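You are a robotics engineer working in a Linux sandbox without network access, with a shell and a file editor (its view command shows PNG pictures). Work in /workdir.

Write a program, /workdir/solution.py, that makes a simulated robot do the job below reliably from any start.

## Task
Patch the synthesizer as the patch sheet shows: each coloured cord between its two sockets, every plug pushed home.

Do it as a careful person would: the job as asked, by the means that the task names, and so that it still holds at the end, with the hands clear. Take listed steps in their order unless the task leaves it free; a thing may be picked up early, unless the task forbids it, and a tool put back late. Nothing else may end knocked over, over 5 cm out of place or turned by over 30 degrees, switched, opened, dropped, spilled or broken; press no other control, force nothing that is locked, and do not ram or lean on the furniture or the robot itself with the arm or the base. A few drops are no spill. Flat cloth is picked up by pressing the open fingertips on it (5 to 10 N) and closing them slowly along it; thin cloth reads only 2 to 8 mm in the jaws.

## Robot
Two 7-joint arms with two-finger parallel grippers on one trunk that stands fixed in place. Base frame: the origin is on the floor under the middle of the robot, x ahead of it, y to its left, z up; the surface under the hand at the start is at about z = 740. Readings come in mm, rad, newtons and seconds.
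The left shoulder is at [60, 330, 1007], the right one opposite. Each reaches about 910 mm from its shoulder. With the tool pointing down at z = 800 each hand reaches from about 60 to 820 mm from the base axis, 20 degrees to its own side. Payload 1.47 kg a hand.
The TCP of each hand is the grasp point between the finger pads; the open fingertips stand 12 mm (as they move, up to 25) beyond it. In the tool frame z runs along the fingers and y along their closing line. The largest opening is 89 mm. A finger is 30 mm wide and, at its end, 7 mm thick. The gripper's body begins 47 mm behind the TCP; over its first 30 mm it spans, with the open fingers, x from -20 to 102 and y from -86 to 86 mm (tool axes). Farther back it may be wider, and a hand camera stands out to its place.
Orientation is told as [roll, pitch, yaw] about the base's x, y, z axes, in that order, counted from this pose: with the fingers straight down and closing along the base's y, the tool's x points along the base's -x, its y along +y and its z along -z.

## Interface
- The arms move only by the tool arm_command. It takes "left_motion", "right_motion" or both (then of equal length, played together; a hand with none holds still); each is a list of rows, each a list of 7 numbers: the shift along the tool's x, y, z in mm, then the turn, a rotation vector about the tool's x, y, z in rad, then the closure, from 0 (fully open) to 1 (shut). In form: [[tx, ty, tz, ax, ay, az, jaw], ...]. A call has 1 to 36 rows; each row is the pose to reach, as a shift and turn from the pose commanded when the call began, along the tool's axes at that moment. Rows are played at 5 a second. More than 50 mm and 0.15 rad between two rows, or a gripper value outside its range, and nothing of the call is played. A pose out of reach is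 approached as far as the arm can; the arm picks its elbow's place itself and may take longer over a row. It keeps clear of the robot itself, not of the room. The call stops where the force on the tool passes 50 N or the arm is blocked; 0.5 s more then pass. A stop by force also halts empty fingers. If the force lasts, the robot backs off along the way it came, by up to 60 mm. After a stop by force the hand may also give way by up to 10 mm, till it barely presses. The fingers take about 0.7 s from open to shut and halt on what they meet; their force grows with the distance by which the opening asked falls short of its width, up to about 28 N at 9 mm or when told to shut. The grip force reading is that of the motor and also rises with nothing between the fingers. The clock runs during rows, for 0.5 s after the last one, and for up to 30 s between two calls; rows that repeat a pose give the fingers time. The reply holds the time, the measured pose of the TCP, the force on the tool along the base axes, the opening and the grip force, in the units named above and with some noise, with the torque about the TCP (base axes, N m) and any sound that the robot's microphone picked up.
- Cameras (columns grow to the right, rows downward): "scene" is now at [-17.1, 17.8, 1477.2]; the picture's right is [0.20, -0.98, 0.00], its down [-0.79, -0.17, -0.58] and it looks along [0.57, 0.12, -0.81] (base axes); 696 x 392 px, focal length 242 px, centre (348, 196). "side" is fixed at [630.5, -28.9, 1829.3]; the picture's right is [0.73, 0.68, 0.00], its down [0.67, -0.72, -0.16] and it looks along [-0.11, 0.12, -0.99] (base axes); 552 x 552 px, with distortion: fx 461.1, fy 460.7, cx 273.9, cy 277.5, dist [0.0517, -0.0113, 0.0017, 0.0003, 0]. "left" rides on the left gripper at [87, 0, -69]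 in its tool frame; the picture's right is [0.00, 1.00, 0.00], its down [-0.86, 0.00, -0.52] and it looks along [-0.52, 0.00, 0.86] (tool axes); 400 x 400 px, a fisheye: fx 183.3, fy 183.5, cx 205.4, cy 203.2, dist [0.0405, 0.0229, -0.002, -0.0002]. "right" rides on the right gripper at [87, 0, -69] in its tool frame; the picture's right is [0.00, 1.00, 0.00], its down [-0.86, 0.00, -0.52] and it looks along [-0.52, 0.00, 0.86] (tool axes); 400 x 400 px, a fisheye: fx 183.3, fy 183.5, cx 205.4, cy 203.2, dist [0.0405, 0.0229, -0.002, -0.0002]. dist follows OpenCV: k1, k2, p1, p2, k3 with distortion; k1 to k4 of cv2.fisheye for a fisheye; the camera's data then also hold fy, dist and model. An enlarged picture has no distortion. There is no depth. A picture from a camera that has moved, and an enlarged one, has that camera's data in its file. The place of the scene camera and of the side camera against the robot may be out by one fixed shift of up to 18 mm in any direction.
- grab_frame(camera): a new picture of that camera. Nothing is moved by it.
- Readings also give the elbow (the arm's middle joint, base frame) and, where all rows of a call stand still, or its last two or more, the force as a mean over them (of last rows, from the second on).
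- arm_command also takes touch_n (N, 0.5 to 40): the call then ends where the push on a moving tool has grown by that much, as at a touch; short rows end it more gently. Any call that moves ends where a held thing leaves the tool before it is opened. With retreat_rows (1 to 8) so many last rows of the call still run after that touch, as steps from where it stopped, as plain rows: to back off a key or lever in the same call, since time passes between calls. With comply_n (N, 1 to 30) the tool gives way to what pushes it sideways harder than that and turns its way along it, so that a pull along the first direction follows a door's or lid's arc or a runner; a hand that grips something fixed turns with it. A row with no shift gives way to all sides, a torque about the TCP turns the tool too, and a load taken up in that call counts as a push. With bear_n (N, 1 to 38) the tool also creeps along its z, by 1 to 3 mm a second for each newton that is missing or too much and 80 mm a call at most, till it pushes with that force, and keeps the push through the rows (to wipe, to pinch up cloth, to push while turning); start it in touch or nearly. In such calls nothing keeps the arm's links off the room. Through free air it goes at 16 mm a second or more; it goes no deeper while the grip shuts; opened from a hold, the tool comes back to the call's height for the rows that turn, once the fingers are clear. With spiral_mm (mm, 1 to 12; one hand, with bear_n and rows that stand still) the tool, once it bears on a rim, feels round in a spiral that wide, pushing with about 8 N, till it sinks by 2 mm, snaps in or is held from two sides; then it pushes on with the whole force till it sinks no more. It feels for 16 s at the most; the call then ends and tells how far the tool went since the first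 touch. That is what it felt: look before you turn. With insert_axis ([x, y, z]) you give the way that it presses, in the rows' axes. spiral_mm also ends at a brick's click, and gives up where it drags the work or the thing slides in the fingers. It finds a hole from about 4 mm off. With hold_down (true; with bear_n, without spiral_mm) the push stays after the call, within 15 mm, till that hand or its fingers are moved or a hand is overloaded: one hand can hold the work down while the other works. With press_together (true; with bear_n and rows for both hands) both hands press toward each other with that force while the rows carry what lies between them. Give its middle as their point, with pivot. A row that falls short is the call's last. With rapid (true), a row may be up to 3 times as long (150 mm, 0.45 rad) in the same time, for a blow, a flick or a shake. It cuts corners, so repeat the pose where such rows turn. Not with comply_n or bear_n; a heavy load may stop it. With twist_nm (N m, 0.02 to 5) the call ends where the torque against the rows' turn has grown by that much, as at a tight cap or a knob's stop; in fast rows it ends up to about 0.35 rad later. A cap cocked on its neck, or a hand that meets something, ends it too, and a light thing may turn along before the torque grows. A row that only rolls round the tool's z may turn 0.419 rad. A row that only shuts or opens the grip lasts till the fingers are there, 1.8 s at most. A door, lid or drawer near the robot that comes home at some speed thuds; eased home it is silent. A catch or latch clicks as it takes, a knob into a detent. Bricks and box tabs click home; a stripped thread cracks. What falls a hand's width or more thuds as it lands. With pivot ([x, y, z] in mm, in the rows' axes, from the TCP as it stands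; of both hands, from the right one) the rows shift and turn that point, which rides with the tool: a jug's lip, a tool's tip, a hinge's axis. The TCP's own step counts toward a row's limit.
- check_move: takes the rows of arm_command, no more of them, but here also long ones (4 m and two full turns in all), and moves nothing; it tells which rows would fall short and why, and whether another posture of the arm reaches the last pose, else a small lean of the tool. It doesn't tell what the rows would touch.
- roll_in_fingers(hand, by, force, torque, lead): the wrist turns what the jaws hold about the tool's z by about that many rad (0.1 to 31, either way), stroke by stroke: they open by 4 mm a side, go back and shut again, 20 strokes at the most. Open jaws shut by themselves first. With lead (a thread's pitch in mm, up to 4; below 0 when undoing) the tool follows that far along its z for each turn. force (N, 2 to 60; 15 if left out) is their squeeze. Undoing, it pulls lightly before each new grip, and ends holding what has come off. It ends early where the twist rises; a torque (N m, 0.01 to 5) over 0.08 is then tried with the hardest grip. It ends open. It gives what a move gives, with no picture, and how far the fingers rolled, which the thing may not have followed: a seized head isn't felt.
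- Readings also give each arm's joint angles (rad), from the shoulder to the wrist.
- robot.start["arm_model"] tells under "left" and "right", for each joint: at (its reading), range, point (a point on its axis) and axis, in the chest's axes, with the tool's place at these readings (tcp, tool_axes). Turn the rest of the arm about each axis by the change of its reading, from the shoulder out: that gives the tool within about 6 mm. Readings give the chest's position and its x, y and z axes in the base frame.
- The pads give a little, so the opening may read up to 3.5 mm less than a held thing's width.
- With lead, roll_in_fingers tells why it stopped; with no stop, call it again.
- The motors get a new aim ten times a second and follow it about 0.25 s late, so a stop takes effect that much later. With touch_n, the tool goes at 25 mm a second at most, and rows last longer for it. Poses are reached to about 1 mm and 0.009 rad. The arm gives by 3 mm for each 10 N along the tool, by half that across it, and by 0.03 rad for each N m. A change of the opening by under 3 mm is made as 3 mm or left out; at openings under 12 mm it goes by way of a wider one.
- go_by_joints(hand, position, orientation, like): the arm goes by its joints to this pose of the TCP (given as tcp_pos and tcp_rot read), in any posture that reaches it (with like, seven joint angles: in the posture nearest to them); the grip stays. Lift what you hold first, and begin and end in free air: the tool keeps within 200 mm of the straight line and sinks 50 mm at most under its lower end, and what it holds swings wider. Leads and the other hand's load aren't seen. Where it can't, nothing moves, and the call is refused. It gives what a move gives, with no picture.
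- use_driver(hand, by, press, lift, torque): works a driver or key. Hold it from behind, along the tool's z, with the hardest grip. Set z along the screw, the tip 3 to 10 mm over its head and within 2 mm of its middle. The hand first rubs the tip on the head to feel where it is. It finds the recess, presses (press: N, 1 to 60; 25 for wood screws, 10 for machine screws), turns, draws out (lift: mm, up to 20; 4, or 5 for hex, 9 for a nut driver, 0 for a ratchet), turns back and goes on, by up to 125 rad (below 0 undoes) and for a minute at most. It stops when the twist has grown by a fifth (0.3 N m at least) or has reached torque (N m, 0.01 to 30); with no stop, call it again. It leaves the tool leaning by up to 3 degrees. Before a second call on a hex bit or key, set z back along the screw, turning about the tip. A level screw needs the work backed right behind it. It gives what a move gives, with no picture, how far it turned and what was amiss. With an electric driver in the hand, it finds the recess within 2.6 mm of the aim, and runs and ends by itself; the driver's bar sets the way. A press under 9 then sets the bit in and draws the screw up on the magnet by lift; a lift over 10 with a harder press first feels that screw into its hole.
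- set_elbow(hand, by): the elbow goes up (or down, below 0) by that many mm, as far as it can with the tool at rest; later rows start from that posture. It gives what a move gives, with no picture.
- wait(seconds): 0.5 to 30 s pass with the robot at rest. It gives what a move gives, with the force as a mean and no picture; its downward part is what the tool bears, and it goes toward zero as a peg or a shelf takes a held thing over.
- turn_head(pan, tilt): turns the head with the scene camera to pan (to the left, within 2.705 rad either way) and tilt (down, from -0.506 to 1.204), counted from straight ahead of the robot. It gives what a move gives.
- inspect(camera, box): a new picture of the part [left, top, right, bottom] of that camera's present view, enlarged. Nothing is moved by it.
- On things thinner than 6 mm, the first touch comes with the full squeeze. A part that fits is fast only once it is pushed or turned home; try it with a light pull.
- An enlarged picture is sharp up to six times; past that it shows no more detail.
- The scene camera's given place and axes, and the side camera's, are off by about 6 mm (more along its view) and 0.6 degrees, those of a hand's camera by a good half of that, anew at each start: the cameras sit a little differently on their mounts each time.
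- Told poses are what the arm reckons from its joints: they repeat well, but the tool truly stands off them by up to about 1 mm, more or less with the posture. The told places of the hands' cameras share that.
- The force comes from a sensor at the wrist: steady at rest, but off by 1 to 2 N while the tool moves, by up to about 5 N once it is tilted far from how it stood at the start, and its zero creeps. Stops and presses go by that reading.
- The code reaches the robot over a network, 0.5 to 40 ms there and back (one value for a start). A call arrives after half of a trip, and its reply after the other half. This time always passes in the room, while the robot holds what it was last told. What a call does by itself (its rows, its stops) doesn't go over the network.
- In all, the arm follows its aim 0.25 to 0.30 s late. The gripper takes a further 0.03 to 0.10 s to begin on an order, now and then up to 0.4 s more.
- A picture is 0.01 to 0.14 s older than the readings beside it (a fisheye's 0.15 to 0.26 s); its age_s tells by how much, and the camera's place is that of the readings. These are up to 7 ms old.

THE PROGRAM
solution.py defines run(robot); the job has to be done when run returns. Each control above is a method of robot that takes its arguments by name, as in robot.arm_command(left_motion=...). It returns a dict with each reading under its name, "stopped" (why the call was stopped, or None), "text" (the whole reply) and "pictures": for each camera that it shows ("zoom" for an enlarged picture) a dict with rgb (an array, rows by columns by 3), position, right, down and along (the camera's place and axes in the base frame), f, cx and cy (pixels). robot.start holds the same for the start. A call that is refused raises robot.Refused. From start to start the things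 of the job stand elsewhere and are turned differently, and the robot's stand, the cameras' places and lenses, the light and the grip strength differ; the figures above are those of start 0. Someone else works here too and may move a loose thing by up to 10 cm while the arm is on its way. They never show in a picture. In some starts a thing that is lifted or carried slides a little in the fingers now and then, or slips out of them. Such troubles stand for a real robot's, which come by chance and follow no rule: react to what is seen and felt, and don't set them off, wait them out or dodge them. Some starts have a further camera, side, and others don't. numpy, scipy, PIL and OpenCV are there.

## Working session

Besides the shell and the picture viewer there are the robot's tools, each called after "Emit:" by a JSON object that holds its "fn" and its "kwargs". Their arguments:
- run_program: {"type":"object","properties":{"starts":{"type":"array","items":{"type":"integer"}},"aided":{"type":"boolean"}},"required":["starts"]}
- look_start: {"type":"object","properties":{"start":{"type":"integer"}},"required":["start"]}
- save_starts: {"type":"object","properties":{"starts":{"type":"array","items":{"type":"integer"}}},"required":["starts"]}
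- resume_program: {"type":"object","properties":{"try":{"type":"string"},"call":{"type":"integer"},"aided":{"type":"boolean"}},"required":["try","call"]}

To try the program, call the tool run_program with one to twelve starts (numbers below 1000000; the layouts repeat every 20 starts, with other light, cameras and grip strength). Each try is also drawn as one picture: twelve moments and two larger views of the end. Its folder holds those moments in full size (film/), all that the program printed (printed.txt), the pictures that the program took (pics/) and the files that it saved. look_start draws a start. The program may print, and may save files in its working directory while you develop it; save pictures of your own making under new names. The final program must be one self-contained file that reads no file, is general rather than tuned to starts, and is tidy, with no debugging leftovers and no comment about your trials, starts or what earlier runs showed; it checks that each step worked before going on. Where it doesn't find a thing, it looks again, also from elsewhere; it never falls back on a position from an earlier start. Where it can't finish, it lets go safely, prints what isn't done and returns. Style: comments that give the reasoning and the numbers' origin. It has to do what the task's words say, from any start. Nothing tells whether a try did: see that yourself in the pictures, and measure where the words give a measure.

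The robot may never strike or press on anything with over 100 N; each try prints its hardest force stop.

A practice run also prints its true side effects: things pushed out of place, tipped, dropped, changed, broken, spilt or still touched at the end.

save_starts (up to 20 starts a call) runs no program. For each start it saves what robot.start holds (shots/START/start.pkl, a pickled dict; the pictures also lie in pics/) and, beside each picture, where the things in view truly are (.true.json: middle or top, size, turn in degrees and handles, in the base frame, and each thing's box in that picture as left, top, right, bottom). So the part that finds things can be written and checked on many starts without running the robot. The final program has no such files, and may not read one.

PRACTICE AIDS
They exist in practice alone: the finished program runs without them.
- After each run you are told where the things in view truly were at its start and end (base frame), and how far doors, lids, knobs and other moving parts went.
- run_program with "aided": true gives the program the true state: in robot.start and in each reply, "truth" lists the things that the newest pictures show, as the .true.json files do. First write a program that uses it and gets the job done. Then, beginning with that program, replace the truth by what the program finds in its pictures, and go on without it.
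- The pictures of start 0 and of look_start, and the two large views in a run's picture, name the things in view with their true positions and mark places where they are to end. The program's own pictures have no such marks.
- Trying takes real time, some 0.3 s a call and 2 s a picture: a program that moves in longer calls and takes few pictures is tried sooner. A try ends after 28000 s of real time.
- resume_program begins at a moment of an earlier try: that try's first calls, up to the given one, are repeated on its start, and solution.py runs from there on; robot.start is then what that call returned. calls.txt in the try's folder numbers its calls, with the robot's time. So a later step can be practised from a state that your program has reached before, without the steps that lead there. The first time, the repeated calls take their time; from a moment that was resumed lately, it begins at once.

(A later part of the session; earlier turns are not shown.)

```bash
cd /workdir; cat runs/057_start139/log.txt 2>/dev/null | tail -60; ls runs/057_start139; cat dev/x_twist.py; cat dev/b.sh
```

```text
 233.8 start 13.6 [ 0.8 -0.7 -0.3] [694.32 -68.77 790.  ] -0.35
 235.0   nudge -4 27.85 [ 2.2 -1.3 -5. ]
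 236.1   nudge -4 27.77 [ 2.1 -1.1 -9. ]
 237.3   nudge -4 27.79 [  2.3  -1.7 -12.7]
 238.5   nudge -4 27.61 [  4.3  -3.  -17. ]
 239.6   nudge -4 27.44 [  2.5  -2.  -18.5]
 240.9 twist 0.1 26.04 [ -1.5   0.9 -16.8] [0.11, 0.23, -0.01] None
 242.2 twist -0.2 24.75 [ -2.7  -0.2 -16.6] [0.02, 0.27, -0.02] None
 243.6 twist 0.2 23.86 [ -3.2   1.1 -16.7] [0.18, 0.31, 0.0] None
 245.0 twist -0.2 22.44 [ -2.7   0.1 -16.7] [-0.05, 0.33, -0.03] None
 246.3 twist 0.2 21.45 [ -2.8   1.5 -16.8] [0.09, 0.26, -0.01] None
 247.7 stop left None [693.7 -71.2 852.4] [ 3.19 -2.96 18.61] [ 0.2 -0.1 -1. ]   [ 0.55  0.92  0.07  1.08 -0.21  0.86  0.45]
 247.7 twist -0.2 1.73 [-0.6  0.6 -0.7] [0.02, 0.01, -0.01] None
calls.txt
film
film.png
log.txt
pics
printed.txt
solution.py

def run(robot):
    p = restore(robot, '/workdir/runs/056_start139/state_23.pkl')
    b, hand = p.body, "left"
    b.opening = {hand: 0.0, OTHER[hand]: BODY_OPENING}
    tool = b.pose(hand); yaw = azimuth(-tool.y) - np.pi / 2
    place = (tool @ grip_pose(0.3).inverse()).point(TIP * UP) * [1, 1, 0] + PANEL_Z * UP
    p.load = hand, "white", tool.inverse() @ upright(place, -27.85, yaw)
    zero = b.force(hand); p.log("start", b.width(hand), zero, place, yaw)
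    for _ in range(5):
        p.nudge(-4, zero)
    for a in (0.1, -0.2, 0.2, -0.2, 0.2, -0.2):
        if p.depth() < 10: break
        plug = b.pose(hand) @ p.load[2]
        b.glide(hand, (plug @ Pose(0 * UP, turn(a * UP)) @ p.load[2].inverse()) + 1 * UP, settle=2)
        p.log("twist", a, p.depth(), b.force(hand) - zero, b.reading[hand + "_moment"], b.reading["stopped"])
    b.look("scene", place, 150)
#!/bin/bash
# dev/lib.py = all of src. 's': solution.py without the DBG lines; 'd [steps]': with them (+snapshots);
# 'r RUN CALL [steps]': resume from a snapshot; '-': debug build plus stdin
cd /workdir; cat src/*.py > dev/lib.py
case "$1" in
-) cat dev/lib.py dev/dbg.py - > solution.py;;
d) cat dev/lib.py dev/dbg.py > solution.py; [ -n "$2" ] && echo "MOST_STEPS = $2" >> solution.py;;
r) cat dev/lib.py dev/dbg.py > solution.py; echo "RESUME = '/workdir/runs/$2/state_$3.pkl'" >> solution.py; [ -n "$4" ] && echo "MOST_STEPS = $4" >> solution.py;;
s) grep -v '# DBG$' dev/lib.py > solution.py;;
esac; true
```

```bash
cd /workdir; wc -l src/*.py; cat src/70_task.py
```

```text
   136 src/00_head.py
    69 src/10_view.py
   156 src/20_panel.py
   141 src/30_plugs.py
    82 src/40_sheet.py
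    82 src/50_arm.py
   164 src/55_body.py
    56 src/58_room.py
   314 src/60_plan.py
   824 src/70_task.py
  2024 total
# ---------------------------------------------------------------------------------------------------- the job

MOST_STEPS = 32  # 14 plugs, and as many steps again for what goes wrong
PIN_OPENING, BODY_OPENING = 20.0, 26.0
# A carried plug's cord may pull with 9 N: the reading drifts by 5 as the hand tilts, and 18 drag the synthesizer.
TUG = 9


class Patcher:
    """Looks, plans and plugs, one plug at a time, each time from what is seen anew."""

    def __init__(self, robot):
        self.body = Body(robot)
        self.room = self.planner = self.face = None
        self.patch = {}
        self.failures = collections.Counter()  # colour: its failed steps since one of its plugs last went home
        self.misses = []  # the places where a pinch has failed
        self.load = None  # the hand that holds a plug, its colour and its pose in the tool's axes
        self.loose = {}  # socket: the colour of a plug that may stand there without being home

    def log(self, *words):  # DBG
        log(self.body, *words)  # DBG
    def truth(self, colour, near):  # DBG
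        things = [t for t in self.body.reading.get("truth") or [] if t["name"] == colour + " patch plug"]  # DBG
        t = min(things, key=lambda t: np.linalg.norm(t["centre"] - near), default=None)  # DBG
        return t and ("TRUE-est", np.round(t["centre"] - near, 1).tolist(), t["yaw"], t["tilt"])  # DBG

    # ------------------------------------------------------------------------------------------------ looking

    def park(self, hand):
        body, goal = self.body, parking(self.body.arms[hand], hand)
        if np.abs(body.joints(hand) - goal).max() > 0.3:
            body.swing(hand, goal)

    def find_synthesizer(self):
        body = self.body
        for pan, (x, y, half) in itertools.product((0.0, 0.4, -0.4), ((620, -40, 220), (560, 0, 380))):
            body.turn_head(pan, 0.9)
            middle = np.array([x, y + 600 * pan, PANEL_Z])
            panel = find_panel(body.look("scene", corners(middle, half, 1.3 * half), 0), middle, half, 1.3 * half)
            if panel:
                return panel
        raise Trouble("the synthesizer was not found")

    def socket_sight(self, camera, panel):
        view = self.body.look(camera, panel.sockets(), 40 if camera in HANDS else 70)
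        return camera, view, all_rings(view, panel.middle)

    def hand_sights(self, hand, panel, height):
        """Two views of the sockets with the hand turned between them: that tells its camera's offsets from the
        panel's."""
        target = panel.socket(2, 2.5 - SIDE[hand])
        sights = (self.socket_sight(hand, panel) for _ in self.overlook(hand, target, height))
        sights = list(itertools.islice((sight for sight in sights if sight[2]), 2))
        self.park(hand)
        return sights

    def calibrate(self):
        """Fit the synthesizer's place and the cameras' offsets to views of its sockets. The head looks first and last,
        in case it is moved meanwhile. A good fit misses most rings of each view by 1 mm or less."""
        for height in (160, 200, 130, 180):
            panel = self.find_synthesizer()
            sights = [self.socket_sight("scene", panel), *self.hand_sights("left", panel, height),
                      *self.hand_sights("right", panel, height), self.socket_sight("scene", panel)]
            if sum(bool(rings) for _, _, rings in sights) < 6:
                continue
            panel, fix = fit_panel(sights, panel, {"scene": (12, 0.01), "left": (4, 0.006), "right": (4, 0.006)})
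            errors = [np.median(span(ring_errors(view.fixed(fix[name]), rings, panel))) for name, view, rings in sights]
            self.log("panel", panel.middle, panel.yaw, np.array(errors), {k: v.round(3).tolist() for k, v in fix.items()})  # DBG
            if max(errors) < 2:
                self.body.fix = fix
                self.face = print_map(sights[-1][1].fixed(fix["scene"]), face_grid(panel, 0, 2.0))
                return panel
        raise Trouble("the cameras do not agree on where the sockets are")

    def survey(self):
        """Find the synthesizer and the table, and read the sheet."""
        if self.room: return  # DBG
        body = self.body
        for hand in HANDS:
            self.park(hand)
        panel = self.calibrate()
        table = find_table(body.look("scene", corners(np.array([700, 0, TABLE_Z]), 550, 1000), 0), panel)
        for behind, aside, half in ((260, 0, 330), (260, 0, 480), (260, 300, 330), (260, -300, 330), (450, 0, 400)):
            near = (panel.middle + behind * heading(0.0) + aside * heading(np.pi / 2)) * [1, 1, 0] + TABLE_Z * UP
            found = read_sheet(body.look("scene", [*corners(near, 60, half), near + [200, 0, 300]], 0), near)
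            if found:
                break
        else:
            raise Trouble("the patch sheet could not be read")
        sheet, self.patch = found
        self.log("sheet", sheet.foot, sheet.yaw, behind, aside, half, self.patch)  # DBG
        self.room = Room(panel, sheet, table)
        self.planner = Planner(body.arms, self.room)

    def overlook(self, hand, target, height):
        """Take a hand to three poses over a target, turned by 1 rad each; it leans outward for the reach."""
        body, arm = self.body, self.body.arms[hand]
        out = azimuth(target - arm.shoulder)
        lean = np.interp(span(target - arm.shoulder), (500, 800), (0.15, 0.55))
        frames = turn(-lean * heading(out + np.pi / 2)) @ axes(-UP, heading(out + np.array([1.0, -1.0, 0.0])))
        poses = Pose(target, frames).shifted(-height * UP)
        body.swing(hand, arm.posture(poses[0])[0])
        for i in range(3):
            body.glide(hand, poses[i], twist=0.3, settle=2)
            yield

    def locate_panel(self, reach=120):
        """Follow the synthesizer if it has moved by up to reach. Gives the picture, or None if it is not seen. Only
        the head's camera sees enough of the face to tell one column from the next. The face matches by 0.5 or more,
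        an arm in the way leaves half of that, and anything else reaches 0.1."""
        room = self.room
        view = self.body.look("scene", corners(room.panel.middle, reach + 50, reach + 130), 0)
        seen, match = track_panel(view, room.panel, self.face, reach, 0.4)
        moved = np.abs(seen.sockets() - room.panel.sockets()).max()
        self.log("track", match, moved)  # DBG
        if match < 0.22:
            return None
        if moved > 9:  # the tracking itself is good to 6 mm at the outer sockets
            room.panel = seen
        self.refine_panel("scene", view)
        return view

    def refine_panel(self, camera, view):
        rings = rings_in(view, self.room.panel)
        if len(rings) >= 5:
            self.room.panel = fit_panel([(camera, view, rings)], self.room.panel, {})[0]

    def scan(self, colours, tiles, camera="scene"):
        """The plugs of these colours that a camera sees on some tiles of the table."""
        room, found = self.room, []
        litter = {colour: [np.empty((0, 2))] for colour in colours}
        for x, y, half_x, half_y in tiles:
            grid = level_grid(np.array([x, y, TABLE_Z + BODY_R]), half_x, half_y)
            view = self.body.look(camera, corners(grid.mean((0, 1)), half_x, half_y), 30)
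            coarse = grid[::4, ::4]
            hidden = room.panel.hides(view, coarse, 5) | room.sheet.hides(view, coarse, 15)
            clear = (inside(room.table, coarse) > 5) & ~hidden
            allowed = np.kron(clear, np.ones((4, 4), bool))[:grid.shape[0], :grid.shape[1]]
            for colour in colours:
                found += plugs_in(view, colour, grid, allowed)
                litter[colour].append(coarse[clear & (view.sample(colour_map(view, colour), coarse) > 0.5)][:, :2])
        room.litter.update({colour: np.vstack(spots) for colour, spots in litter.items()})
        plugs = []
        for plug in sorted(found, key=lambda p: -p.score):
            same = [other for other in plugs if other.colour == plug.colour]
            if len(same) < 2 and all(np.linalg.norm(other.at(-10) - plug.at(-10)) > 12 for other in same):
                plugs.append(plug)
        self.log("scan", " ".join("%s(%.0f,%.0f,%.0f|%.2f)" % (p.colour[0], *p.middle[:2], np.degrees(azimuth(p.axis)), p.score) for p in plugs))  # DBG
        return plugs

    def search(self, colours):
        """Look for plugs with the hands' cameras, which also see behind the case and under the parked arms."""
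        body = self.body
        for hand, (ahead, aside) in itertools.product(HANDS, ((-200, 130), (-120, 450), (160, 420), (200, 130))):
            spot = self.room.panel.middle + [ahead, SIDE[hand] * aside, 0]
            inward = heading(azimuth(body.arms[hand].shoulder - spot))
            pose = self.planner.raised(hand, Pose(spot + 60 * inward, axes(-UP, inward)), 1020.0)
            self.park(OTHER[hand])
            body.swing(hand, body.arms[hand].posture(pose)[0])
            body.rest()
            plan = self.choose(self.scan(colours, [(*spot[:2], 170, 190)], hand))
            if plan:
                self.park(OTHER[plan.picker])
                return plan
        return None

    def deserted(self, socket):
        """Whether a socket is empty as seen from above, from three sides. The fingertips stay over the loops."""
        place, colour = self.room.panel.socket(*socket), self.room.plugged[socket]
        hand = min(HANDS, key=lambda hand: self.planner.reach(hand, place))
        empty = all(vacant(self.body.look(hand, place, 50), colour, place) for _ in self.overlook(hand, place, 200))
        self.park(hand)
        self.log("deserted", colour, socket, empty)  # DBG
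        return empty

    def review(self):
        """Look at the synthesizer: follow it if it has moved, and strike off any plug that has left its socket.
        From the head, one plug can hide another altogether, so a hand takes a second look."""
        room = self.room
        view = self.locate_panel() or self.locate_panel(300)
        if not view:
            raise Trouble("the synthesizer is no longer seen")
        room.plugged.update(self.loose)
        for socket, colour in list(room.plugged.items()):
            if vacant(view, colour, room.panel.socket(*socket)) and self.deserted(socket):
                print(f"The {colour} plug is not in its socket.")
                self.log("LEFT", colour, socket)  # DBG
                self.loose.pop(socket, None)
                del room.plugged[socket]

    # ------------------------------------------------------------------------------------------------ choosing

    def open_sockets(self, colour):
        return [socket for socket in self.patch[colour] if socket not in self.room.plugged]

    def unfinished(self):
        return [colour for colour in self.patch if self.open_sockets(colour) or colour in self.loose.values()]

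    def fast_socket(self, colour):
        """The socket in which the cord already sits with one end, if any."""
        return next((socket for socket in self.patch[colour] if socket in self.room.plugged), None)

    def awkwardness(self, plug):
        """Cords on or beside a pin may get pinched with it, and what has failed may fail again."""
        beside = plug.at([12, 25, 38])[:, None] + np.multiply.outer([-14, 0, 14], np.cross(plug.axis, UP))
        return (np.mean(worse(self.room.free(beside, plug.colour), 12, -8)) + 4 * self.failures[plug.colour]
                + 8 * sum(span(plug.middle - miss) < 20 for miss in self.misses)
                + worse(self.room.panel.outside(plug.at(PINCH)), 80, -40) + 10 * max(0, 0.75 - plug.score))

    def plan_for(self, plug, former=None):
        """The best way to bring this plug to a socket, or else nearer to that; None if there is none. A picker that
        is already there by a former plan stays as it is, unless that is much worse."""
        room, planner = self.room, self.planner
        fast, sockets = self.fast_socket(plug.colour), self.open_sockets(plug.colour)
        planner.whim = 3.0 * min(self.failures[plug.colour], 3)
        picks = [pick for hand in HANDS if planner.reach(hand, plug.at(PINCH)) < 800
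                 for pick in planner.picks(hand, plug, bool(fast))]
        for pick in picks:
            pick.cost += 8 * bool(former and (pick.picker, pick.facing) != (former.picker, former.facing))
        options = []
        for socket in sockets if picks else ():
            if fast:
                way, cost = azimuth(room.panel.socket(*fast) - room.panel.socket(*socket)), 0
            else:
                way, cost = planner.landing(socket, next(s for s in sockets if s != socket), plug.colour)
            for pick in picks:
                reach = planner.reach(OTHER[pick.picker], room.panel.socket(*socket))
                if reach < 800:
                    options.append((pick.cost + cost + worse(reach, 660, 850), cost, pick, socket, way))
        # What the cord's second plug costs stays the same wherever the cord lies now.
        plans, later = [], min((option[1] for option in options), default=0) + planner.whim
        for _, cost, pick, socket, way in sorted(options, key=lambda option: option[0]):
            plan = planner.transfer(pick, plug, socket, room.anchor(fast) if fast else None, way)
            if plan:
                plan.cost += cost
                plans.append(plan)
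                if plan.cost < later + 8:
                    return plan
        if all(plan.cost > later + DETOUR for plan in plans):
            way = planner.landing(fast, sockets[0], plug.colour)[0] if fast else None
            for pick in picks:
                path, cost = planner.laying(pick.picker, pick.lift[-1], pick.lifted, pinched(pick.grasp, plug, 0.0),
                                            plug.colour, fast, way)
                if cost < NO_WAY:
                    plans.append(Plan(**{**vars(pick), "cost": pick.cost + cost + later + DETOUR}, plug=plug,
                                      socket=None, roll=0.0, lay=path))
        return min(plans, key=lambda plan: plan.cost, default=None)

    def choose(self, plugs):
        """The plan for the plug that had best come next, or None. Standing plugs bar the way to the rows behind them,
        and a cord lies over the sockets between its ends; so the back rows come first, and then the short cords."""

        def rank(plug):
            first, second = self.patch[plug.colour]
            length = span(self.room.panel.socket(*first) - self.room.panel.socket(*second))
            return 25 * max(first[0], second[0]) + length / 10 + self.awkwardness(plug)

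        plans = []
        for plug in sorted(plugs, key=rank):
            if len(plans) == 4 or any(plan.cost < rank(plug) + 10 for plan in plans):
< truncated lines 273-567 >
...kes from
        its middle outward. They stay bent the way they are pushed. 20 mm keep clear of the knobs and the next plugs.
        The round tip takes a lying cord along only within 1 mm of the panel, and rides over it in the end; so it comes
        back higher than the cord's 4 mm."""
        body, hand, place = self.body, self.load[0], self.sound(place, yaw)
        for i, way in enumerate(heading(azimuth(-aside) + np.arange(8) * 3 * np.pi / 4)):
            start = self.over(place, 0.7, yaw) if i else self.about(place + aside, 0.7, yaw)
            body.move(hand, start + 7 * UP, step=10)
            body.glide(hand, start, step=3, touch_n=3)
            body.glide(hand, self.about(place + 20 * way, 0.7, yaw), step=5, touch_n=4)
            self.log("brush", np.degrees(wrap(azimuth(way) - yaw)), body.reading["stopped"], span(body.pose(hand).place - self.over(place, 0.7, yaw).place), body.force(hand))  # DBG
            body.move(hand, body.pose(hand) + 7 * UP, step=7)
        body.move(hand, self.over(place, 14, yaw), step=6, settle=2)  # DBG
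        body.look(hand, [place, place + 50 * UP], 35)  # DBG

    def straighten(self, place, yaw, zero):
        """Bring the hand over the socket while the tip is in its hole. 4 N at the tip turn a plug in the jaws, so one
        that has been knocked askew comes upright again. The second move makes up for the arm's give."""
        body, hand = self.body, self.load[0]
        self.ease(zero, 1.5)
        for _ in range(2):
            body.glide(hand, self.over(place, -self.depth(), yaw), step=1.5, settle=2, touch_n=8)
            self.log("straighten", self.depth(), body.force(hand) - zero, (body.pose(hand).place - self.over(place, -self.depth(), yaw).place) @ body.pose(hand).axes)  # DBG

    def seat(self, socket, place, yaw):
        """Feel the held plug into the socket, which is seen at place, push it home and let go. If that fails it is
        drawn out again. Whatever breaks this off may leave it standing there. Gives "home", "stuck" or "missed"."""
        body, (hand, colour, _) = self.body, self.load
        self.loose[socket], clear = colour, 7
        # The jaws centre the plug along y, so most of the error that is left lies along x. The tip finds the hole
        # from 3 mm off; sunk by 4 mm it is in it, and by 12 it is past the point where a slanting pin jams.
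        for x, y in ((0, 0), (-3.5, 0), (3.5, 0), (0, 3), (0, -3), (7, 0), (-7, 0), (10.5, 0), (-10.5, 0)):
            aim = place + x * heading(yaw) + y * heading(yaw + np.pi / 2)
            body.move(hand, self.over(aim, clear, yaw), step=6, settle=2)
            if not x and not y: self.log("aligned", body.force(hand), self.truth(self.load[1], (body.pose(hand) @ self.load[2]).place))  # DBG
            zero = body.force(hand)
            body.glide(hand, self.over(aim, -10, yaw), step=2, touch_n=3)
            self.log("feel", x, y, body.reading["stopped"], self.depth(), body.force(hand))  # DBG
            home = self.press(zero, 22)
            if not home and x and 4 < self.depth() <= 12:
                self.straighten(place, yaw, zero)
                home = self.press(zero, 22)
            if home or (self.depth() > 12 and self.shove(zero)):
                self.log("in", self.depth(), body.force(hand), self.truth(self.load[1], place + 5 * UP))  # DBG
                self.room.plugged[socket] = self.loose.pop(socket)
                self.let_go(hand)
                return "home"
            stuck = self.depth()
            if stuck > 12:  # it comes out with a jerk, which throws the hand 5 mm aside with the tip still in the hole
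                hole = (body.pose(hand) @ self.load[2]).point(TIP * UP) + stuck * UP
                self.draw(8, zero)
                body.glide(hand, body.pose(hand) + (self.depth() - 6) * UP, step=2, touch_n=3)
                self.log("back in", self.depth(), (body.pose(hand).place - self.over(hole, -self.depth(), yaw).place) @ body.pose(hand).axes)  # DBG
                self.straighten(hole, yaw, zero)
            # A tip that stops short of 12 mm may in truth stand on the panel, the plug having slid in the jaws.
            last = stuck > (12 if abs(x) < 7 else 4)
            clear = 3 - stuck * (not last)
            self.draw(-clear, zero)
            if last:
                break
        self.holding(BODY_R)
        del self.loose[socket]
        return "stuck" if last else "missed"

    def insert(self, plan):
        """Carry the plug to its socket and push it home. What keeps a plug out is a cord that gets under its
        shoulder. That is brushed away; should it have been hooked on the way, or lie on the wrong side of the pin,
        the plug is also lifted clear and comes down again from one side after the other."""
        body, room, (hand, colour, held) = self.body, self.room, self.load
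        place = room.panel.socket(*plan.socket)
        vias = [via @ held.inverse() for via in plan.vias]
        if body.glide(hand, *vias, self.over(place, plan.height, plan.yaw), step=15, touch_n=7):
            body.look("scene", body.pose(hand).place, 150)  # DBG
            body.move(hand, self.over(place, 60, plan.yaw), step=15, touch_n=7)
        body.rest()
        self.log("hover", body.width(hand), body.force(hand), body.joints(hand))  # DBG
        for attempt, (x, y) in enumerate(((0, 0), (0, 0), (0, 0), (16, 0), (-16, 0), (0, 16), (0, -16))):
            if attempt > 1:
                # Lifted over 60 mm, a cord's first plug drags the other one toward the case; that is a last resort.
                height = plan.top if attempt > 3 else max(plan.height, 60)
                body.glide(hand, self.about(place, height, plan.yaw), step=10, touch_n=5)
                body.rest()
            aside = x * heading(plan.yaw) + y * heading(plan.yaw + np.pi / 2)
            if attempt != 1:
                place = self.sight(plan, aside)
            if attempt:
                self.brush(place, plan.yaw, aside)
            outcome = self.seat(plan.socket, place, plan.yaw)
            if outcome == "home":
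                return
            self.log("AGAIN", outcome)  # DBG
            if outcome == "missed" and attempt > 1:  # the plug is not where it is thought to be: take it anew
                break
        body.glide(hand, self.about(place, max(plan.height, 60), plan.yaw), *vias[::-1], step=15, touch_n=7)
        raise Trouble(f"the {colour} plug did not go home")

    def unplug(self, socket):
        """Take out a plug that is not home, or whose partner cannot be got at, and lay it on the table. Another cord
        may lie over it and stop the fingers, or get between the jaws; the next try then comes from another side."""
        body, room, planner, colour = self.body, self.room, self.planner, self.room.plugged[socket]
        self.log("UNPLUG", colour, socket, self.loose)  # DBG
        planner.whim = 3.0 * min(self.failures[colour], 3)
        self.failures[colour] += 1
        hand, yaw, lean = planner.extraction(socket)
        held = grip_pose(lean).inverse()

        def over(height):
            return upright(room.panel.socket(*socket), height, yaw) @ held.inverse()

        body.swing(hand, body.arms[hand].posture(planner.raised(hand, over(120), 990.0))[0])
        body.move(hand, over(60), opening=40, settle=2)
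        self.refine_panel(hand, body.look(hand, room.panel.socket(*socket), 90))
        body.move(hand, over(25), step=15)
        body.grip(hand, BODY_OPENING)
        # A plug that is not home stands 4 to 15 mm higher.
        body.move(hand, over(BODY_FRONT - TIP + 6 * (socket in self.loose)), step=5, settle=2, touch_n=10)
        zero = body.force(hand)
        width = body.grip(hand, 0)
        self.log("regrip", width, body.force(hand))  # DBG
        if width < 2 * BODY_R - 1.5:
            if self.loose.pop(socket, None):  # then it was only its cord that showed there
                del room.plugged[socket]
            raise Trouble(f"the fingers found no {colour} plug standing")
        self.load, self.loose[socket] = (hand, colour, held), room.plugged.pop(socket)
        self.draw(-9, zero)
        self.holding(BODY_R)
        del self.loose[socket]
        path = [over(60)] if self.fast_socket(colour) else [over(60), planner.raised(hand, over(60), DANGLE_Z)]
        if body.glide(hand, *path, step=10, touch_n=6):
            body.move(hand, over(60), step=15)
            self.seat(socket, room.panel.socket(*socket), yaw)
            raise Trouble(f"the {colour} plug is held back by a cord")
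        self.put_down()

    def lay(self, *path):
        """Lay the held plug down at the end of the path, or let it go where its cord comes taut."""
        body, hand = self.body, self.load[0]
        if not body.glide(hand, *path[:-1], step=15, touch_n=TUG):
            body.glide(hand, path[-1], step=5, touch_n=4)
        self.let_go(hand)

    def put_down(self):
        """Lay the held plug where it can be picked up again."""
        body, (hand, colour, held) = self.body, self.load
        fast = self.fast_socket(colour)
        way = self.planner.landing(fast, self.open_sockets(colour)[0], colour)[0] if fast else None
        self.lay(*self.planner.laying(hand, body.pose(hand), body.joints(hand), held, colour, fast, way)[0])

    def rise(self, hand, *path):
        """Take a hand along a path out of the cords. A loop can catch on the ledge behind a finger; 5 N may then pull
        a plug out and 20 N lift the synthesizer. So the hand stops at 4 N, gives slack, steps aside and goes on."""
        body, start = self.body, self.body.pose(hand)
        zero = body.force(hand)  # DBG
        for attempt in range(14):
            stopped = body.glide(hand, *path, step=10, touch_n=4 + attempt // 2)
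            if not stopped or "fell short" in stopped:
                return
            pose = body.pose(hand)
            pull = body.force(hand) - zero  # DBG
            self.log("SNAG", attempt, pose.place, pull, pull @ pose.axes)  # DBG
            body.look("scene", pose.place - 30 * UP, 130)  # DBG
            body.look(hand, pose.point([0, 0, -10]), 100)  # DBG
            # A plug's own cord leaves the hand on the side away from the camera, so that side is left first.
            way = heading(azimuth(pose.x) + np.pi * (attempt % 2) + 0.8 * (attempt // 2))
            slack = pose + min(25.0, max(0.0, pose.place[2] - min(start.place[2], 870))) * -UP
            body.glide(hand, slack, step=10)
            body.glide(hand, body.unstretched(hand, slack + (45 + 5 * attempt) * way), step=10, touch_n=4)
            path = body.pose(hand) + (path[-1].place - body.pose(hand).place) * UP, path[-1]
        raise Trouble(f"the {hand} hand is caught in a cord")

    def let_go(self, hand):
        """Open, go straight off whatever the hand is at, then up and away."""
        body = self.body
        if self.load and self.load[0] == hand:
            self.load = None
        if body.opening[hand] < PIN_OPENING:
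            body.grip(hand, BODY_OPENING)
        if np.abs(body.joints(hand) - parking(body.arms[hand], hand)).max() > 0.3:
            clear = body.pose(hand).shifted(-60 * UP)
            self.rise(hand, clear, self.planner.raised(hand, clear, max(990.0, clear.place[2])))
            self.park(hand)

    def recover(self):
        """After a trouble: the empty hands go away, and a plug that is still held is laid on the table."""
        body = self.body
        if self.load and not 3 < body.width(self.load[0]) < PIN_OPENING - 1:
            self.load = None
        for _ in range(3):
            try:
                for hand in sorted(HANDS, key=lambda hand: body.pose(hand).z[2]):
                    if not self.load or hand != self.load[0]:
                        self.let_go(hand)
                if self.load:
                    self.put_down()
                return
            except Trouble as trouble:
                print("While clearing the hands:", trouble)
        for hand in HANDS:
            body.grip(hand, BODY_OPENING)
        raise Trouble("the hands could not be cleared, and have opened where they are")

    def step(self, colours):
        """Bring one plug to its socket, or nearer to that. A cord that is begun is finished first."""
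        room = self.room
        loose = next((socket for socket, colour in self.loose.items() if colour in colours), None)
        if loose:
            self.unplug(loose)
            return
        begun = next((colour for colour in colours if self.fast_socket(colour)), None)
        if begun:
            x, y, _ = room.panel.socket(*self.fast_socket(begun))
            plan = self.failures[begun] < 3 and self.choose(self.scan([begun], [(x - 50, y, 240, 280)]))
            if not plan:
                self.unplug(self.fast_socket(begun))
                return
        else:
            x, y, _ = room.panel.middle
            tiles = [(x + dx, y + dy, 170, 250) for dx in (-170, 130) for dy in (-460, 0, 460) if dx < 0 or dy]
            plan = self.choose(self.scan(colours, tiles)) or self.search(colours)
            if not plan:
                self.failures.update(3 * colours)
                raise Trouble("no plug was seen within reach")
        colour = plan.plug.colour
        self.failures[colour] += 1
        self.misses.append(plan.plug.middle)
        plan = self.close_in(plan)
        self.pick(plan)
        if plan.socket:
            self.hand_over(plan)
            self.insert(plan)
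            self.failures[colour] = 0
            del room.litter[colour]
        else:
            self.lift(plan)
            self.lay(*plan.lay)
        self.misses.pop()

    def report(self):
        if self.unfinished() or not self.patch:
            print("Not patched:", ", ".join(self.unfinished()) or "any cord")
        else:
            print(f"All {len(self.patch)} cords are patched.")

    def work(self):
        """Each step begins with a look at what has been done, and so does the end. A cord is given up after eight
        failed steps, which is time enough to take it out again and lay it elsewhere twice."""
        self.survey()
        for steps_left in range(MOST_STEPS, -1, -1):
            self.keep()  # DBG
            try:
                self.review()
                colours = [colour for colour in self.unfinished() if self.failures[colour] < 8]
                if not colours or not steps_left:
                    return
                self.step(colours)
            except Trouble as trouble:
                print("Trying again:", trouble)
                self.log("TROUBLE", str(trouble))  # DBG
                self.body.look("scene", self.room.panel.middle + -100 * heading(0.0), 400)  # DBG
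                self.recover()


def run(robot):
    patcher = Patcher(robot)
    try:
        patcher.work()
    except Trouble as trouble:
        print("Giving up:", trouble)
    patcher.report()
```

```bash
cd /workdir; sed -n 270,430p src/70_task.py
```

```text
    def examine(self, plan):
        """The plan's plug as the picker's camera sees it from two sides."""
        body, hand, plug = self.body, plan.picker, plan.plug
        if body.pose(hand).stride(plan.grasp, 150, 0.6) > 1:
            body.swing(hand, plan.above)
        views = []
        for pose in viewpoints(plan.grasp, plan.facing):
            body.move(hand, pose, opening=PIN_OPENING, settle=2)
            views.append(body.look(hand, plug.at([TAIL - 20, TIP]), 35))
        grid = level_grid(plug.at(-10), 40, 40)
        near = [seen for view in views for seen in plugs_in(view, plug.colour, grid, True)]
        if not near:
            raise Trouble(f"the {plug.colour} plug is no longer where it lay")
        plug = min(near, key=lambda seen: np.linalg.norm(seen.at(-10) - plug.at(-10)) - 20 * cord_side(views[0], seen))
        across = unit(np.cross(UP, plug.axis))
        plug = fit_plug(views, plug, [2 * plug.axis, 2 * across, 5 * UP], [0.06 * across, 0.2 * UP])
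        self.log("examine", plug.middle, plug.axis, plug.score, "moved", plug.middle - plan.plug.middle, self.truth(plug.colour, plug.middle))  # DBG
        if plug.score < 0.55:
            raise Trouble(f"the {plug.colour} plug is not seen clearly")
        return plug

    def close_in(self, plan):
        """Bring the picker over the plug, and plan anew from what it sees there."""
        for _ in range(3):
            self.log("PLAN", plan.plug.colour, plan.socket, plan.picker, "c%.1f f%d" % (plan.cost, plan.facing))  # DBG
            former, plan = plan, self.plan_for(self.examine(plan), plan)
            if not plan:
                raise Trouble(f"the {former.plug.colour} plug lies where no hand can take it")
            if plan.picker != former.picker:
                self.let_go(former.picker)
            elif plan.grasp.stride(former.grasp, 25, 0.6) < 1:
                self.log("plan", plan.socket, "c%.1f" % plan.cost, plan.grasp.z, *((plan.meeting.place, np.degrees(azimuth(plan.meeting.z)), plan.roll, plan.lean, np.degrees(wrap(plan.yaw)), plan.height, 'tw', np.degrees(plan.twist)) if plan.socket else ()))  # DBG
                return plan
        raise Trouble(f"the {plan.plug.colour} plug is seen differently each time")

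    def holding(self, radius):
        """Check by the jaws' width that they hold the plug's part of that radius; the pads give by up to 1 mm."""
        hand, colour, _ = self.load
        width = self.body.width(hand)
        if not 2 * radius - 1.5 < width < 2 * radius + 1:
            raise Trouble(f"the {hand} hand holds {width:.1f} mm, not the {colour} plug's {2 * radius:.1f}")

    def rake(self, plan):
        """Push a cord that lies across a plug's pin away past its tip. The fingers come down astride its body."""
        body, hand, way = self.body, plan.picker, heading(azimuth(plan.plug.axis))
        start = plan.grasp + -35 * way
        body.move(hand, plan.grasp + 25 * UP, start + 25 * UP, opening=BODY_OPENING, step=20, settle=1)
        body.glide(hand, start + -2 * UP, step=4, touch_n=3)
        self.log("rake", body.pose(hand).place - start.place)  # DBG
        body.glide(hand, body.unstretched(hand, body.pose(hand) + 60 * way), step=5, touch_n=5)
        body.move(hand, body.pose(hand) + 25 * UP, opening=PIN_OPENING, step=20)
        body.look(hand, plan.plug.at([TAIL, TIP + 40]), 40)  # DBG

    def pick(self, plan):
        """Pinch the plug's pin. The fingers feel for the table, since the arm knows its height only to 1 or 2 mm. If
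        they stop higher, one may stand on a pin or cord: they try again a little to either side, and once more after
        raking. What is still only a few mm high then is the table itself."""
        body, hand, plug = self.body, plan.picker, plan.plug
        for attempt, (aside, high) in enumerate(((0, 2), (5, 2), (-5, 2), (0, 5))):
            if attempt == 3:
                self.rake(plan)
            grasp = plan.grasp.shifted([0, aside, 0])
            body.move(hand, body.pose(hand).shifted(-abs(aside) * UP), grasp.shifted(-20 * UP), step=20, settle=1)
            body.glide(hand, grasp + -2 * UP, step=4, touch_n=3)
            self.log("down", body.reading["stopped"], body.pose(hand).place - grasp.place, body.force(hand))  # DBG
            if body.pose(hand).place[2] < grasp.place[2] + high:
                break
        else:
            raise Trouble(f"the fingers met something beside the {plug.colour} plug")
        body.grip(hand, 0)
        self.log("pinch", body.width(hand), body.force(hand))  # DBG
        self.load = hand, plug.colour, pinched(body.pose(hand), plug, plan.roll)
        try:
            self.holding(PIN_R)
        except Trouble:
            self.let_go(hand)
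            raise

    def lift(self, plan, *path):
        """Lift the pinched plug and go on along the path. If its cord holds it back, it is put down again."""
        body, (hand, colour, _) = self.body, self.load
        if body.glide(hand, *plan.lift, *path, step=15, touch_n=TUG):
            corner = None if self.fast_socket(colour) else self.room.corner_over(colour)
            if body.width(hand) > PIN_R and corner is None:
                self.lay(plan.grasp + 45 * UP, plan.grasp)
            elif body.width(hand) > PIN_R:
                self.tighten(plan.grasp, heading(azimuth(plan.grasp.place - corner)))
                self.step_over(corner)
            raise Trouble(f"the {colour} plug could not be carried off")
        self.holding(PIN_R)

    def tighten(self, grasp, way):
        """Draw the held plug that way over the table until its cord is taut, and lay it down there."""
        body, hand = self.body, self.load[0]
        body.glide(hand, grasp + (45 * UP + 30 * way), step=15, touch_n=TUG)
        body.glide(hand, grasp + (15 * UP + 220 * way), step=10, touch_n=5)
        self.log("taut", body.pose(hand).place, body.force(hand))  # DBG
        self.lay(body.pose(hand), grasp + (body.pose(hand).place - grasp.place) * [1, 1, 0])

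    def step_over(self, corner):
        """Free a cord that lies taut round the foot under a corner of the case. Both hands lift that edge by 18 mm
        and set it down up to 50 mm farther in, beyond the cord. Then they slide the case back to its place, and the
        foot pushes the cord out. The edge weighs 20 N and the fingers slide at half their push, so 28 N will do."""
        body, room, panel = self.body, self.room, self.room.panel
        ahead = (corner - panel.middle) @ panel.back
        inward = -np.sign(ahead) * panel.back
        for hand in HANDS:
            # The fingers' narrow side comes down 12 mm from the cheek, and ends 20 mm over the table.
            outward = SIDE[hand] * panel.left
            place = panel.middle + ahead * panel.back + 22 * inward + (CASE[2] + 27) * outward
            pose = Pose(place + (FINGER_LENGTH - 30) * UP, axes(-UP, outward))
            postures, cost = self.planner.follow(hand, [self.planner.raised(hand, pose, 990.0), pose + 100 * UP, pose])
            self.log("cheek", hand, pose.place, cost, room.leeway())  # DBG
            if cost > NO_WAY:
                raise Trouble(f"the {hand} hand does not reach the side of the case")
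            body.swing(hand, postures[0])
            body.move(hand, pose + 100 * UP, opening=0, settle=1)
            body.move(hand, pose, step=10, touch_n=5)
            body.glide(hand, pose + -20 * outward, step=3, touch_n=3)
        body.look("scene", corner, 150)  # DBG
        start = body.between()
        beyond = start + (min(50, room.leeway() - 6) if ahead < 0 else 50) * inward
        for goal in (start, start + 18 * UP, beyond + 18 * UP, beyond, start + room.home - panel.middle):
            body.carry(goal, 28 * panel.left)
            body.look("scene", corner, 100)  # DBG
        body.carry(body.between(), 0)
        for hand in HANDS:
            body.move(hand, body.pose(hand) + 15 * SIDE[hand] * panel.left, step=5, settle=1)

    def hand_over(self, plan):
        """Offer the plug, and take it by the body with the other hand."""
        body, (picker, colour, held) = self.body, self.load
        setter = OTHER[picker]
        self.lift(plan, plan.meeting @ held.inverse())
        self.log("offered", body.width(picker), body.force(picker), body.joints(picker))  # DBG
        body.swing(setter, plan.wait)
        pose = body.pose(picker) @ held
        body.move(setter, *approach(pose, plan.lean)[:2], opening=40, step=25, settle=2)
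        view = body.look(setter, pose.point(np.outer([TAIL, TIP], UP)), 22)
        # The picker's jaws leave the plug free only in their own plane, which this camera faces.
        free = np.cross(body.pose(picker).y, pose.z)
        seen = fit_plug([view], Plug(colour, pose.place, pose.z), [3 * free, 4 * pose.z], [0.1 * free])
        self.log("offer seen", (seen.middle - pose.place) @ pose.axes, seen.axis @ pose.axes, seen.score, self.truth(colour, seen.middle))  # DBG
        if seen.score < 0.45:
            raise Trouble(f"the {colour} plug is not seen in the {picker} hand")
        pose = Pose(seen.middle, axes(seen.axis, pose.x))
        body.move(setter, *approach(pose, plan.lean)[2:], step=12, settle=1)
        width = body.grip(setter, 0)
        self.log("grip", width, body.force(setter), body.force(picker))  # DBG
        if not 2 * BODY_R - 1.5 < width < 2 * BODY_R + 1:
            raise Trouble(f"the fingers closed to {width:.1f} mm, which is not the {colour} plug's body")
        held = body.pose(setter).inverse() @ pose
        self.load = setter, colour, Pose(held.place * [1, 0, 1], axes(held.z * [1, 0, 1], held.x * [1, 0, 1]))
        body.grip(picker, BODY_OPENING)
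        body.move(picker, *withdrawal(body.pose(picker)))
        self.park(picker)

    def depth(self):
        """How far the held plug's tip is under the panel's face."""
        hand, _, held = self.load
```

```bash
cd /workdir; sed -n 430,575p src/70_task.py
```

```text
        hand, _, held = self.load
        return PANEL_Z - (self.body.pose(hand) @ held).point(TIP * UP)[2]

    def nudge(self, down, zero):
        """A short step along the socket that also gives way to the side force, which counts from zero. An arm that
        pushes bends outward with half that force, and the wedged pin then needs 30 N instead of 10."""
        body, hand = self.body, self.load[0]
        aside = YIELD * (body.force(hand) - zero) * [1, 1, 0]
        body.glide(hand, body.pose(hand) + (aside - down * UP), step=5, settle=2)
        self.log("  nudge", down, self.depth(), body.force(hand) - zero)  # DBG

    def press(self, zero, most):
        """Press the held plug down with up to most N till it has snapped and sinks no more; False if it is not home.
        On the rim, 8 N let its round tip slide in from 3 mm off. It goes hardest at 20 mm and then runs home, to 30.
        A cord under its shoulder stops it at 26, but from 23 N on may be squashed till the plug snaps all the same.
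        So a snap counts only after a free run: 1.7 mm from the last firm push, 6 mm from a hard one."""
        body, hand = self.body, self.load[0]
        stalls, snapped, least = 0, False, 0.0
        while stalls < 3.5 and self.depth() < 38:
            before, push = self.depth(), (body.force(hand) - zero)[2]
            if push > 19 and not snapped:
                least = max(least, before + (6 if push > 26 else 1.7))
            lack = min(most, 8 if before < 8 else 20 if snapped else 24 if before > 24 else most) - push
            self.nudge(np.clip(0.6 * lack, 0, 4), zero)
            stalls = 0 if self.depth() > before + 0.4 else stalls + (2 if snapped else 1 if lack < 4 else 0.3)
            snapped = snapped or "snap" in body.reading["text"]
        deepest = self.depth()
        self.ease(zero, 5)
        if not snapped or deepest < least:
            return False
        # A plug that is home takes 5 N or more to pull out, but may give by 1 mm, so it is pressed once more after
        # this test. A squashed cord lifts it by 3 mm under the lightest pull.
        self.ease(zero, -1.5)
        self.log("pull", deepest - least, deepest - self.depth(), (body.force(hand) - zero)[2])  # DBG
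        if self.depth() < deepest - 2:
            return False
        for _ in range(6):
            if (body.force(hand) - zero)[2] < 15:
                self.nudge(4, zero)
        self.ease(zero, 2)
        return True

    def ease(self, zero, goal):
        """Take the push on the held plug back till it is under goal N. The last steps change it by 2.5 N at most."""
        for _ in range(10):
            push = (self.body.force(self.load[0]) - zero)[2]
            if push > goal:
                self.nudge(-np.clip(0.5 * push, 0.8, 7), zero)

    def shove(self, zero):
        """Press a plug that sticks half way by the back of its body, with the jaws shut round the strain relief:
        that gives it 38 N, where the grip on the body slides at 25. If it still sticks, take its body again."""
        body, (hand, colour, held) = self.body, self.load
        stuck = body.pose(hand)
        # The fingertips go 7 mm behind the body, and farther where it has slid in them and is still in their way.
        for rise in (7, 14, 21):
            body.release(hand, PIN_OPENING)
            body.move(hand, stuck + (GRIP_LENGTH + rise) * UP, step=10, settle=1)
            if body.grip(hand, 10) < 2 * BODY_R - 1.5:
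                break
        body.glide(hand, stuck + 12 * UP, step=3, touch_n=3)
        behind = PIN_R < body.grip(hand, 0) < 2 * BODY_R - 1.5
        # Now they stand on the body's back, which tells anew how deep the plug is.
        held = body.pose(hand).inverse() @ stuck @ held
        held = held.shifted((FINGER_LENGTH - held.point(BODY_BACK * UP)[2]) / held.z[2] * UP)
        self.load = hand, colour, held
        self.log("shove", body.width(hand), self.depth(), (body.pose(hand).place - stuck.place)[2], body.force(hand))  # DBG
        if behind and self.press(zero, 38):
            return True
        top = body.pose(hand)
        body.move(hand, top + 6 * UP, opening=PIN_OPENING, settle=5)
        body.look(hand, self.room.panel.middle * UP + stuck.place * [1, 1, 0], 50)  # DBG
        body.glide(hand, top + 2 * UP, top + -GRIP_LENGTH * UP, step=5, settle=1, touch_n=10)
        body.grip(hand, 0)
        self.load = hand, colour, body.pose(hand).inverse() @ top @ held
        self.log("regrip", body.width(hand), (body.pose(hand).place - top.place)[2] + GRIP_LENGTH)  # DBG
        if not behind or abs(body.width(hand) - 2 * BODY_R) > 1.5 or self.depth() > 35:
            self.draw(-25, zero)
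            raise Trouble(f"the {colour} plug does not sit straight in the jaws")
        return False

    def draw(self, depth, zero):
        """Draw the held plug back to that depth. One that does not come is not to be carried anywhere."""
        for _ in range(20):
            if self.depth() <= depth:
                return
            self.nudge(-4, zero)
        colour, self.load = self.load[1], None
        raise Trouble(f"the {colour} plug does not come out")

    def over(self, place, height, yaw):
        """The tool's pose that holds the plug's tip so high over a place."""
        return upright(place, height, yaw) @ self.load[2].inverse()

    def about(self, place, height, yaw):
        """The same where a few mm do not matter, and where the plan has not made sure of the arm's reach."""
        return self.body.unstretched(self.load[0], self.over(place, height, yaw))

    def sight(self, plan, aside):
        """Come down to the plan's socket, by way of a place beside it, and tell where the camera sees it."""
        body, room, hand = self.body, self.room, self.load[0]
        self.holding(BODY_R)
        self.locate_panel()
        self.refine_panel(hand, body.look(hand, room.panel.socket(*plan.socket), 90))
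        place = room.panel.socket(*plan.socket)
        body.move(hand, self.about(place + aside, -self.depth(), plan.yaw), self.about(place + aside, 14, plan.yaw),
                  self.over(place, 14, plan.yaw), step=15, settle=2)
        view = body.look(hand, [place, place + 50 * UP], 16)
        ring = ring_centre(view, place, 7)
        self.log("ring", ring if ring is None else (view.on_plane(ring, place) - place) @ body.pose(hand).axes)  # DBG
        return place if ring is None else view.on_plane(ring, place)

    def sound(self, place, yaw):
        """The place at the height at which the held plug's tip meets the panel. It feels beside the socket, three
        times in case it meets a cord."""
        body, hand, depths = self.body, self.load[0], []
        for way in heading(azimuth(body.arms[hand].shoulder - place) + np.array([-1.5, 0.0, 1.5])):
            above = self.about(place + 12 * way, 9, yaw)
            body.move(hand, above, step=10)
            body.glide(hand, above + -17 * UP, step=1.5, touch_n=2)
            depths.append(self.depth())
            body.move(hand, above, step=10)
        self.log("sound", np.array(depths))  # DBG
        return place * [1, 1, 0] + (PANEL_Z - max(depths)) * UP

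    def brush(self, place, yaw, aside):
        """Push cords away from a socket with the held plug's pin: across it from a place aside, then in strokes from
        its middle outward. They stay bent the way they are pushed. 20 mm keep clear of the knobs and the next plugs.
        The round tip takes a lying cord along only within 1 mm of the panel, and rides over it in the end; so it comes
        back higher than the cord's 4 mm."""
        body, hand, place = self.body, self.load[0], self.sound(place, yaw)
        for i, way in enumerate(heading(azimuth(-aside) + np.arange(8) * 3 * np.pi / 4)):
            start = self.over(place, 0.7, yaw) if i else self.about(place + aside, 0.7, yaw)
            body.move(hand, start + 7 * UP, step=10)
            body.glide(hand, start, step=3, touch_n=3)
            body.glide(hand, self.about(place + 20 * way, 0.7, yaw), step=5, touch_n=4)
            self.log("brush", np.degrees(wrap(azimuth(way) - yaw)), body.reading["stopped"], span(body.pose(hand).place - self.over(place, 0.7, yaw).place), body.force(hand))  # DBG
            body.move(hand, body.pose(hand) + 7 * UP, step=7)
        body.move(hand, self.over(place, 14, yaw), step=6, settle=2)  # DBG
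        body.look(hand, [place, place + 50 * UP], 35)  # DBG

    def straighten(self, place, yaw, zero):
        """Bring the hand over the socket while the tip is in its hole. 4 N at the tip turn a plug in the jaws, so one
        that has been knocked askew comes upright again. The second move makes up for the arm's give."""
        body, hand = self.body, self.load[0]
        self.ease(zero, 1.5)
```

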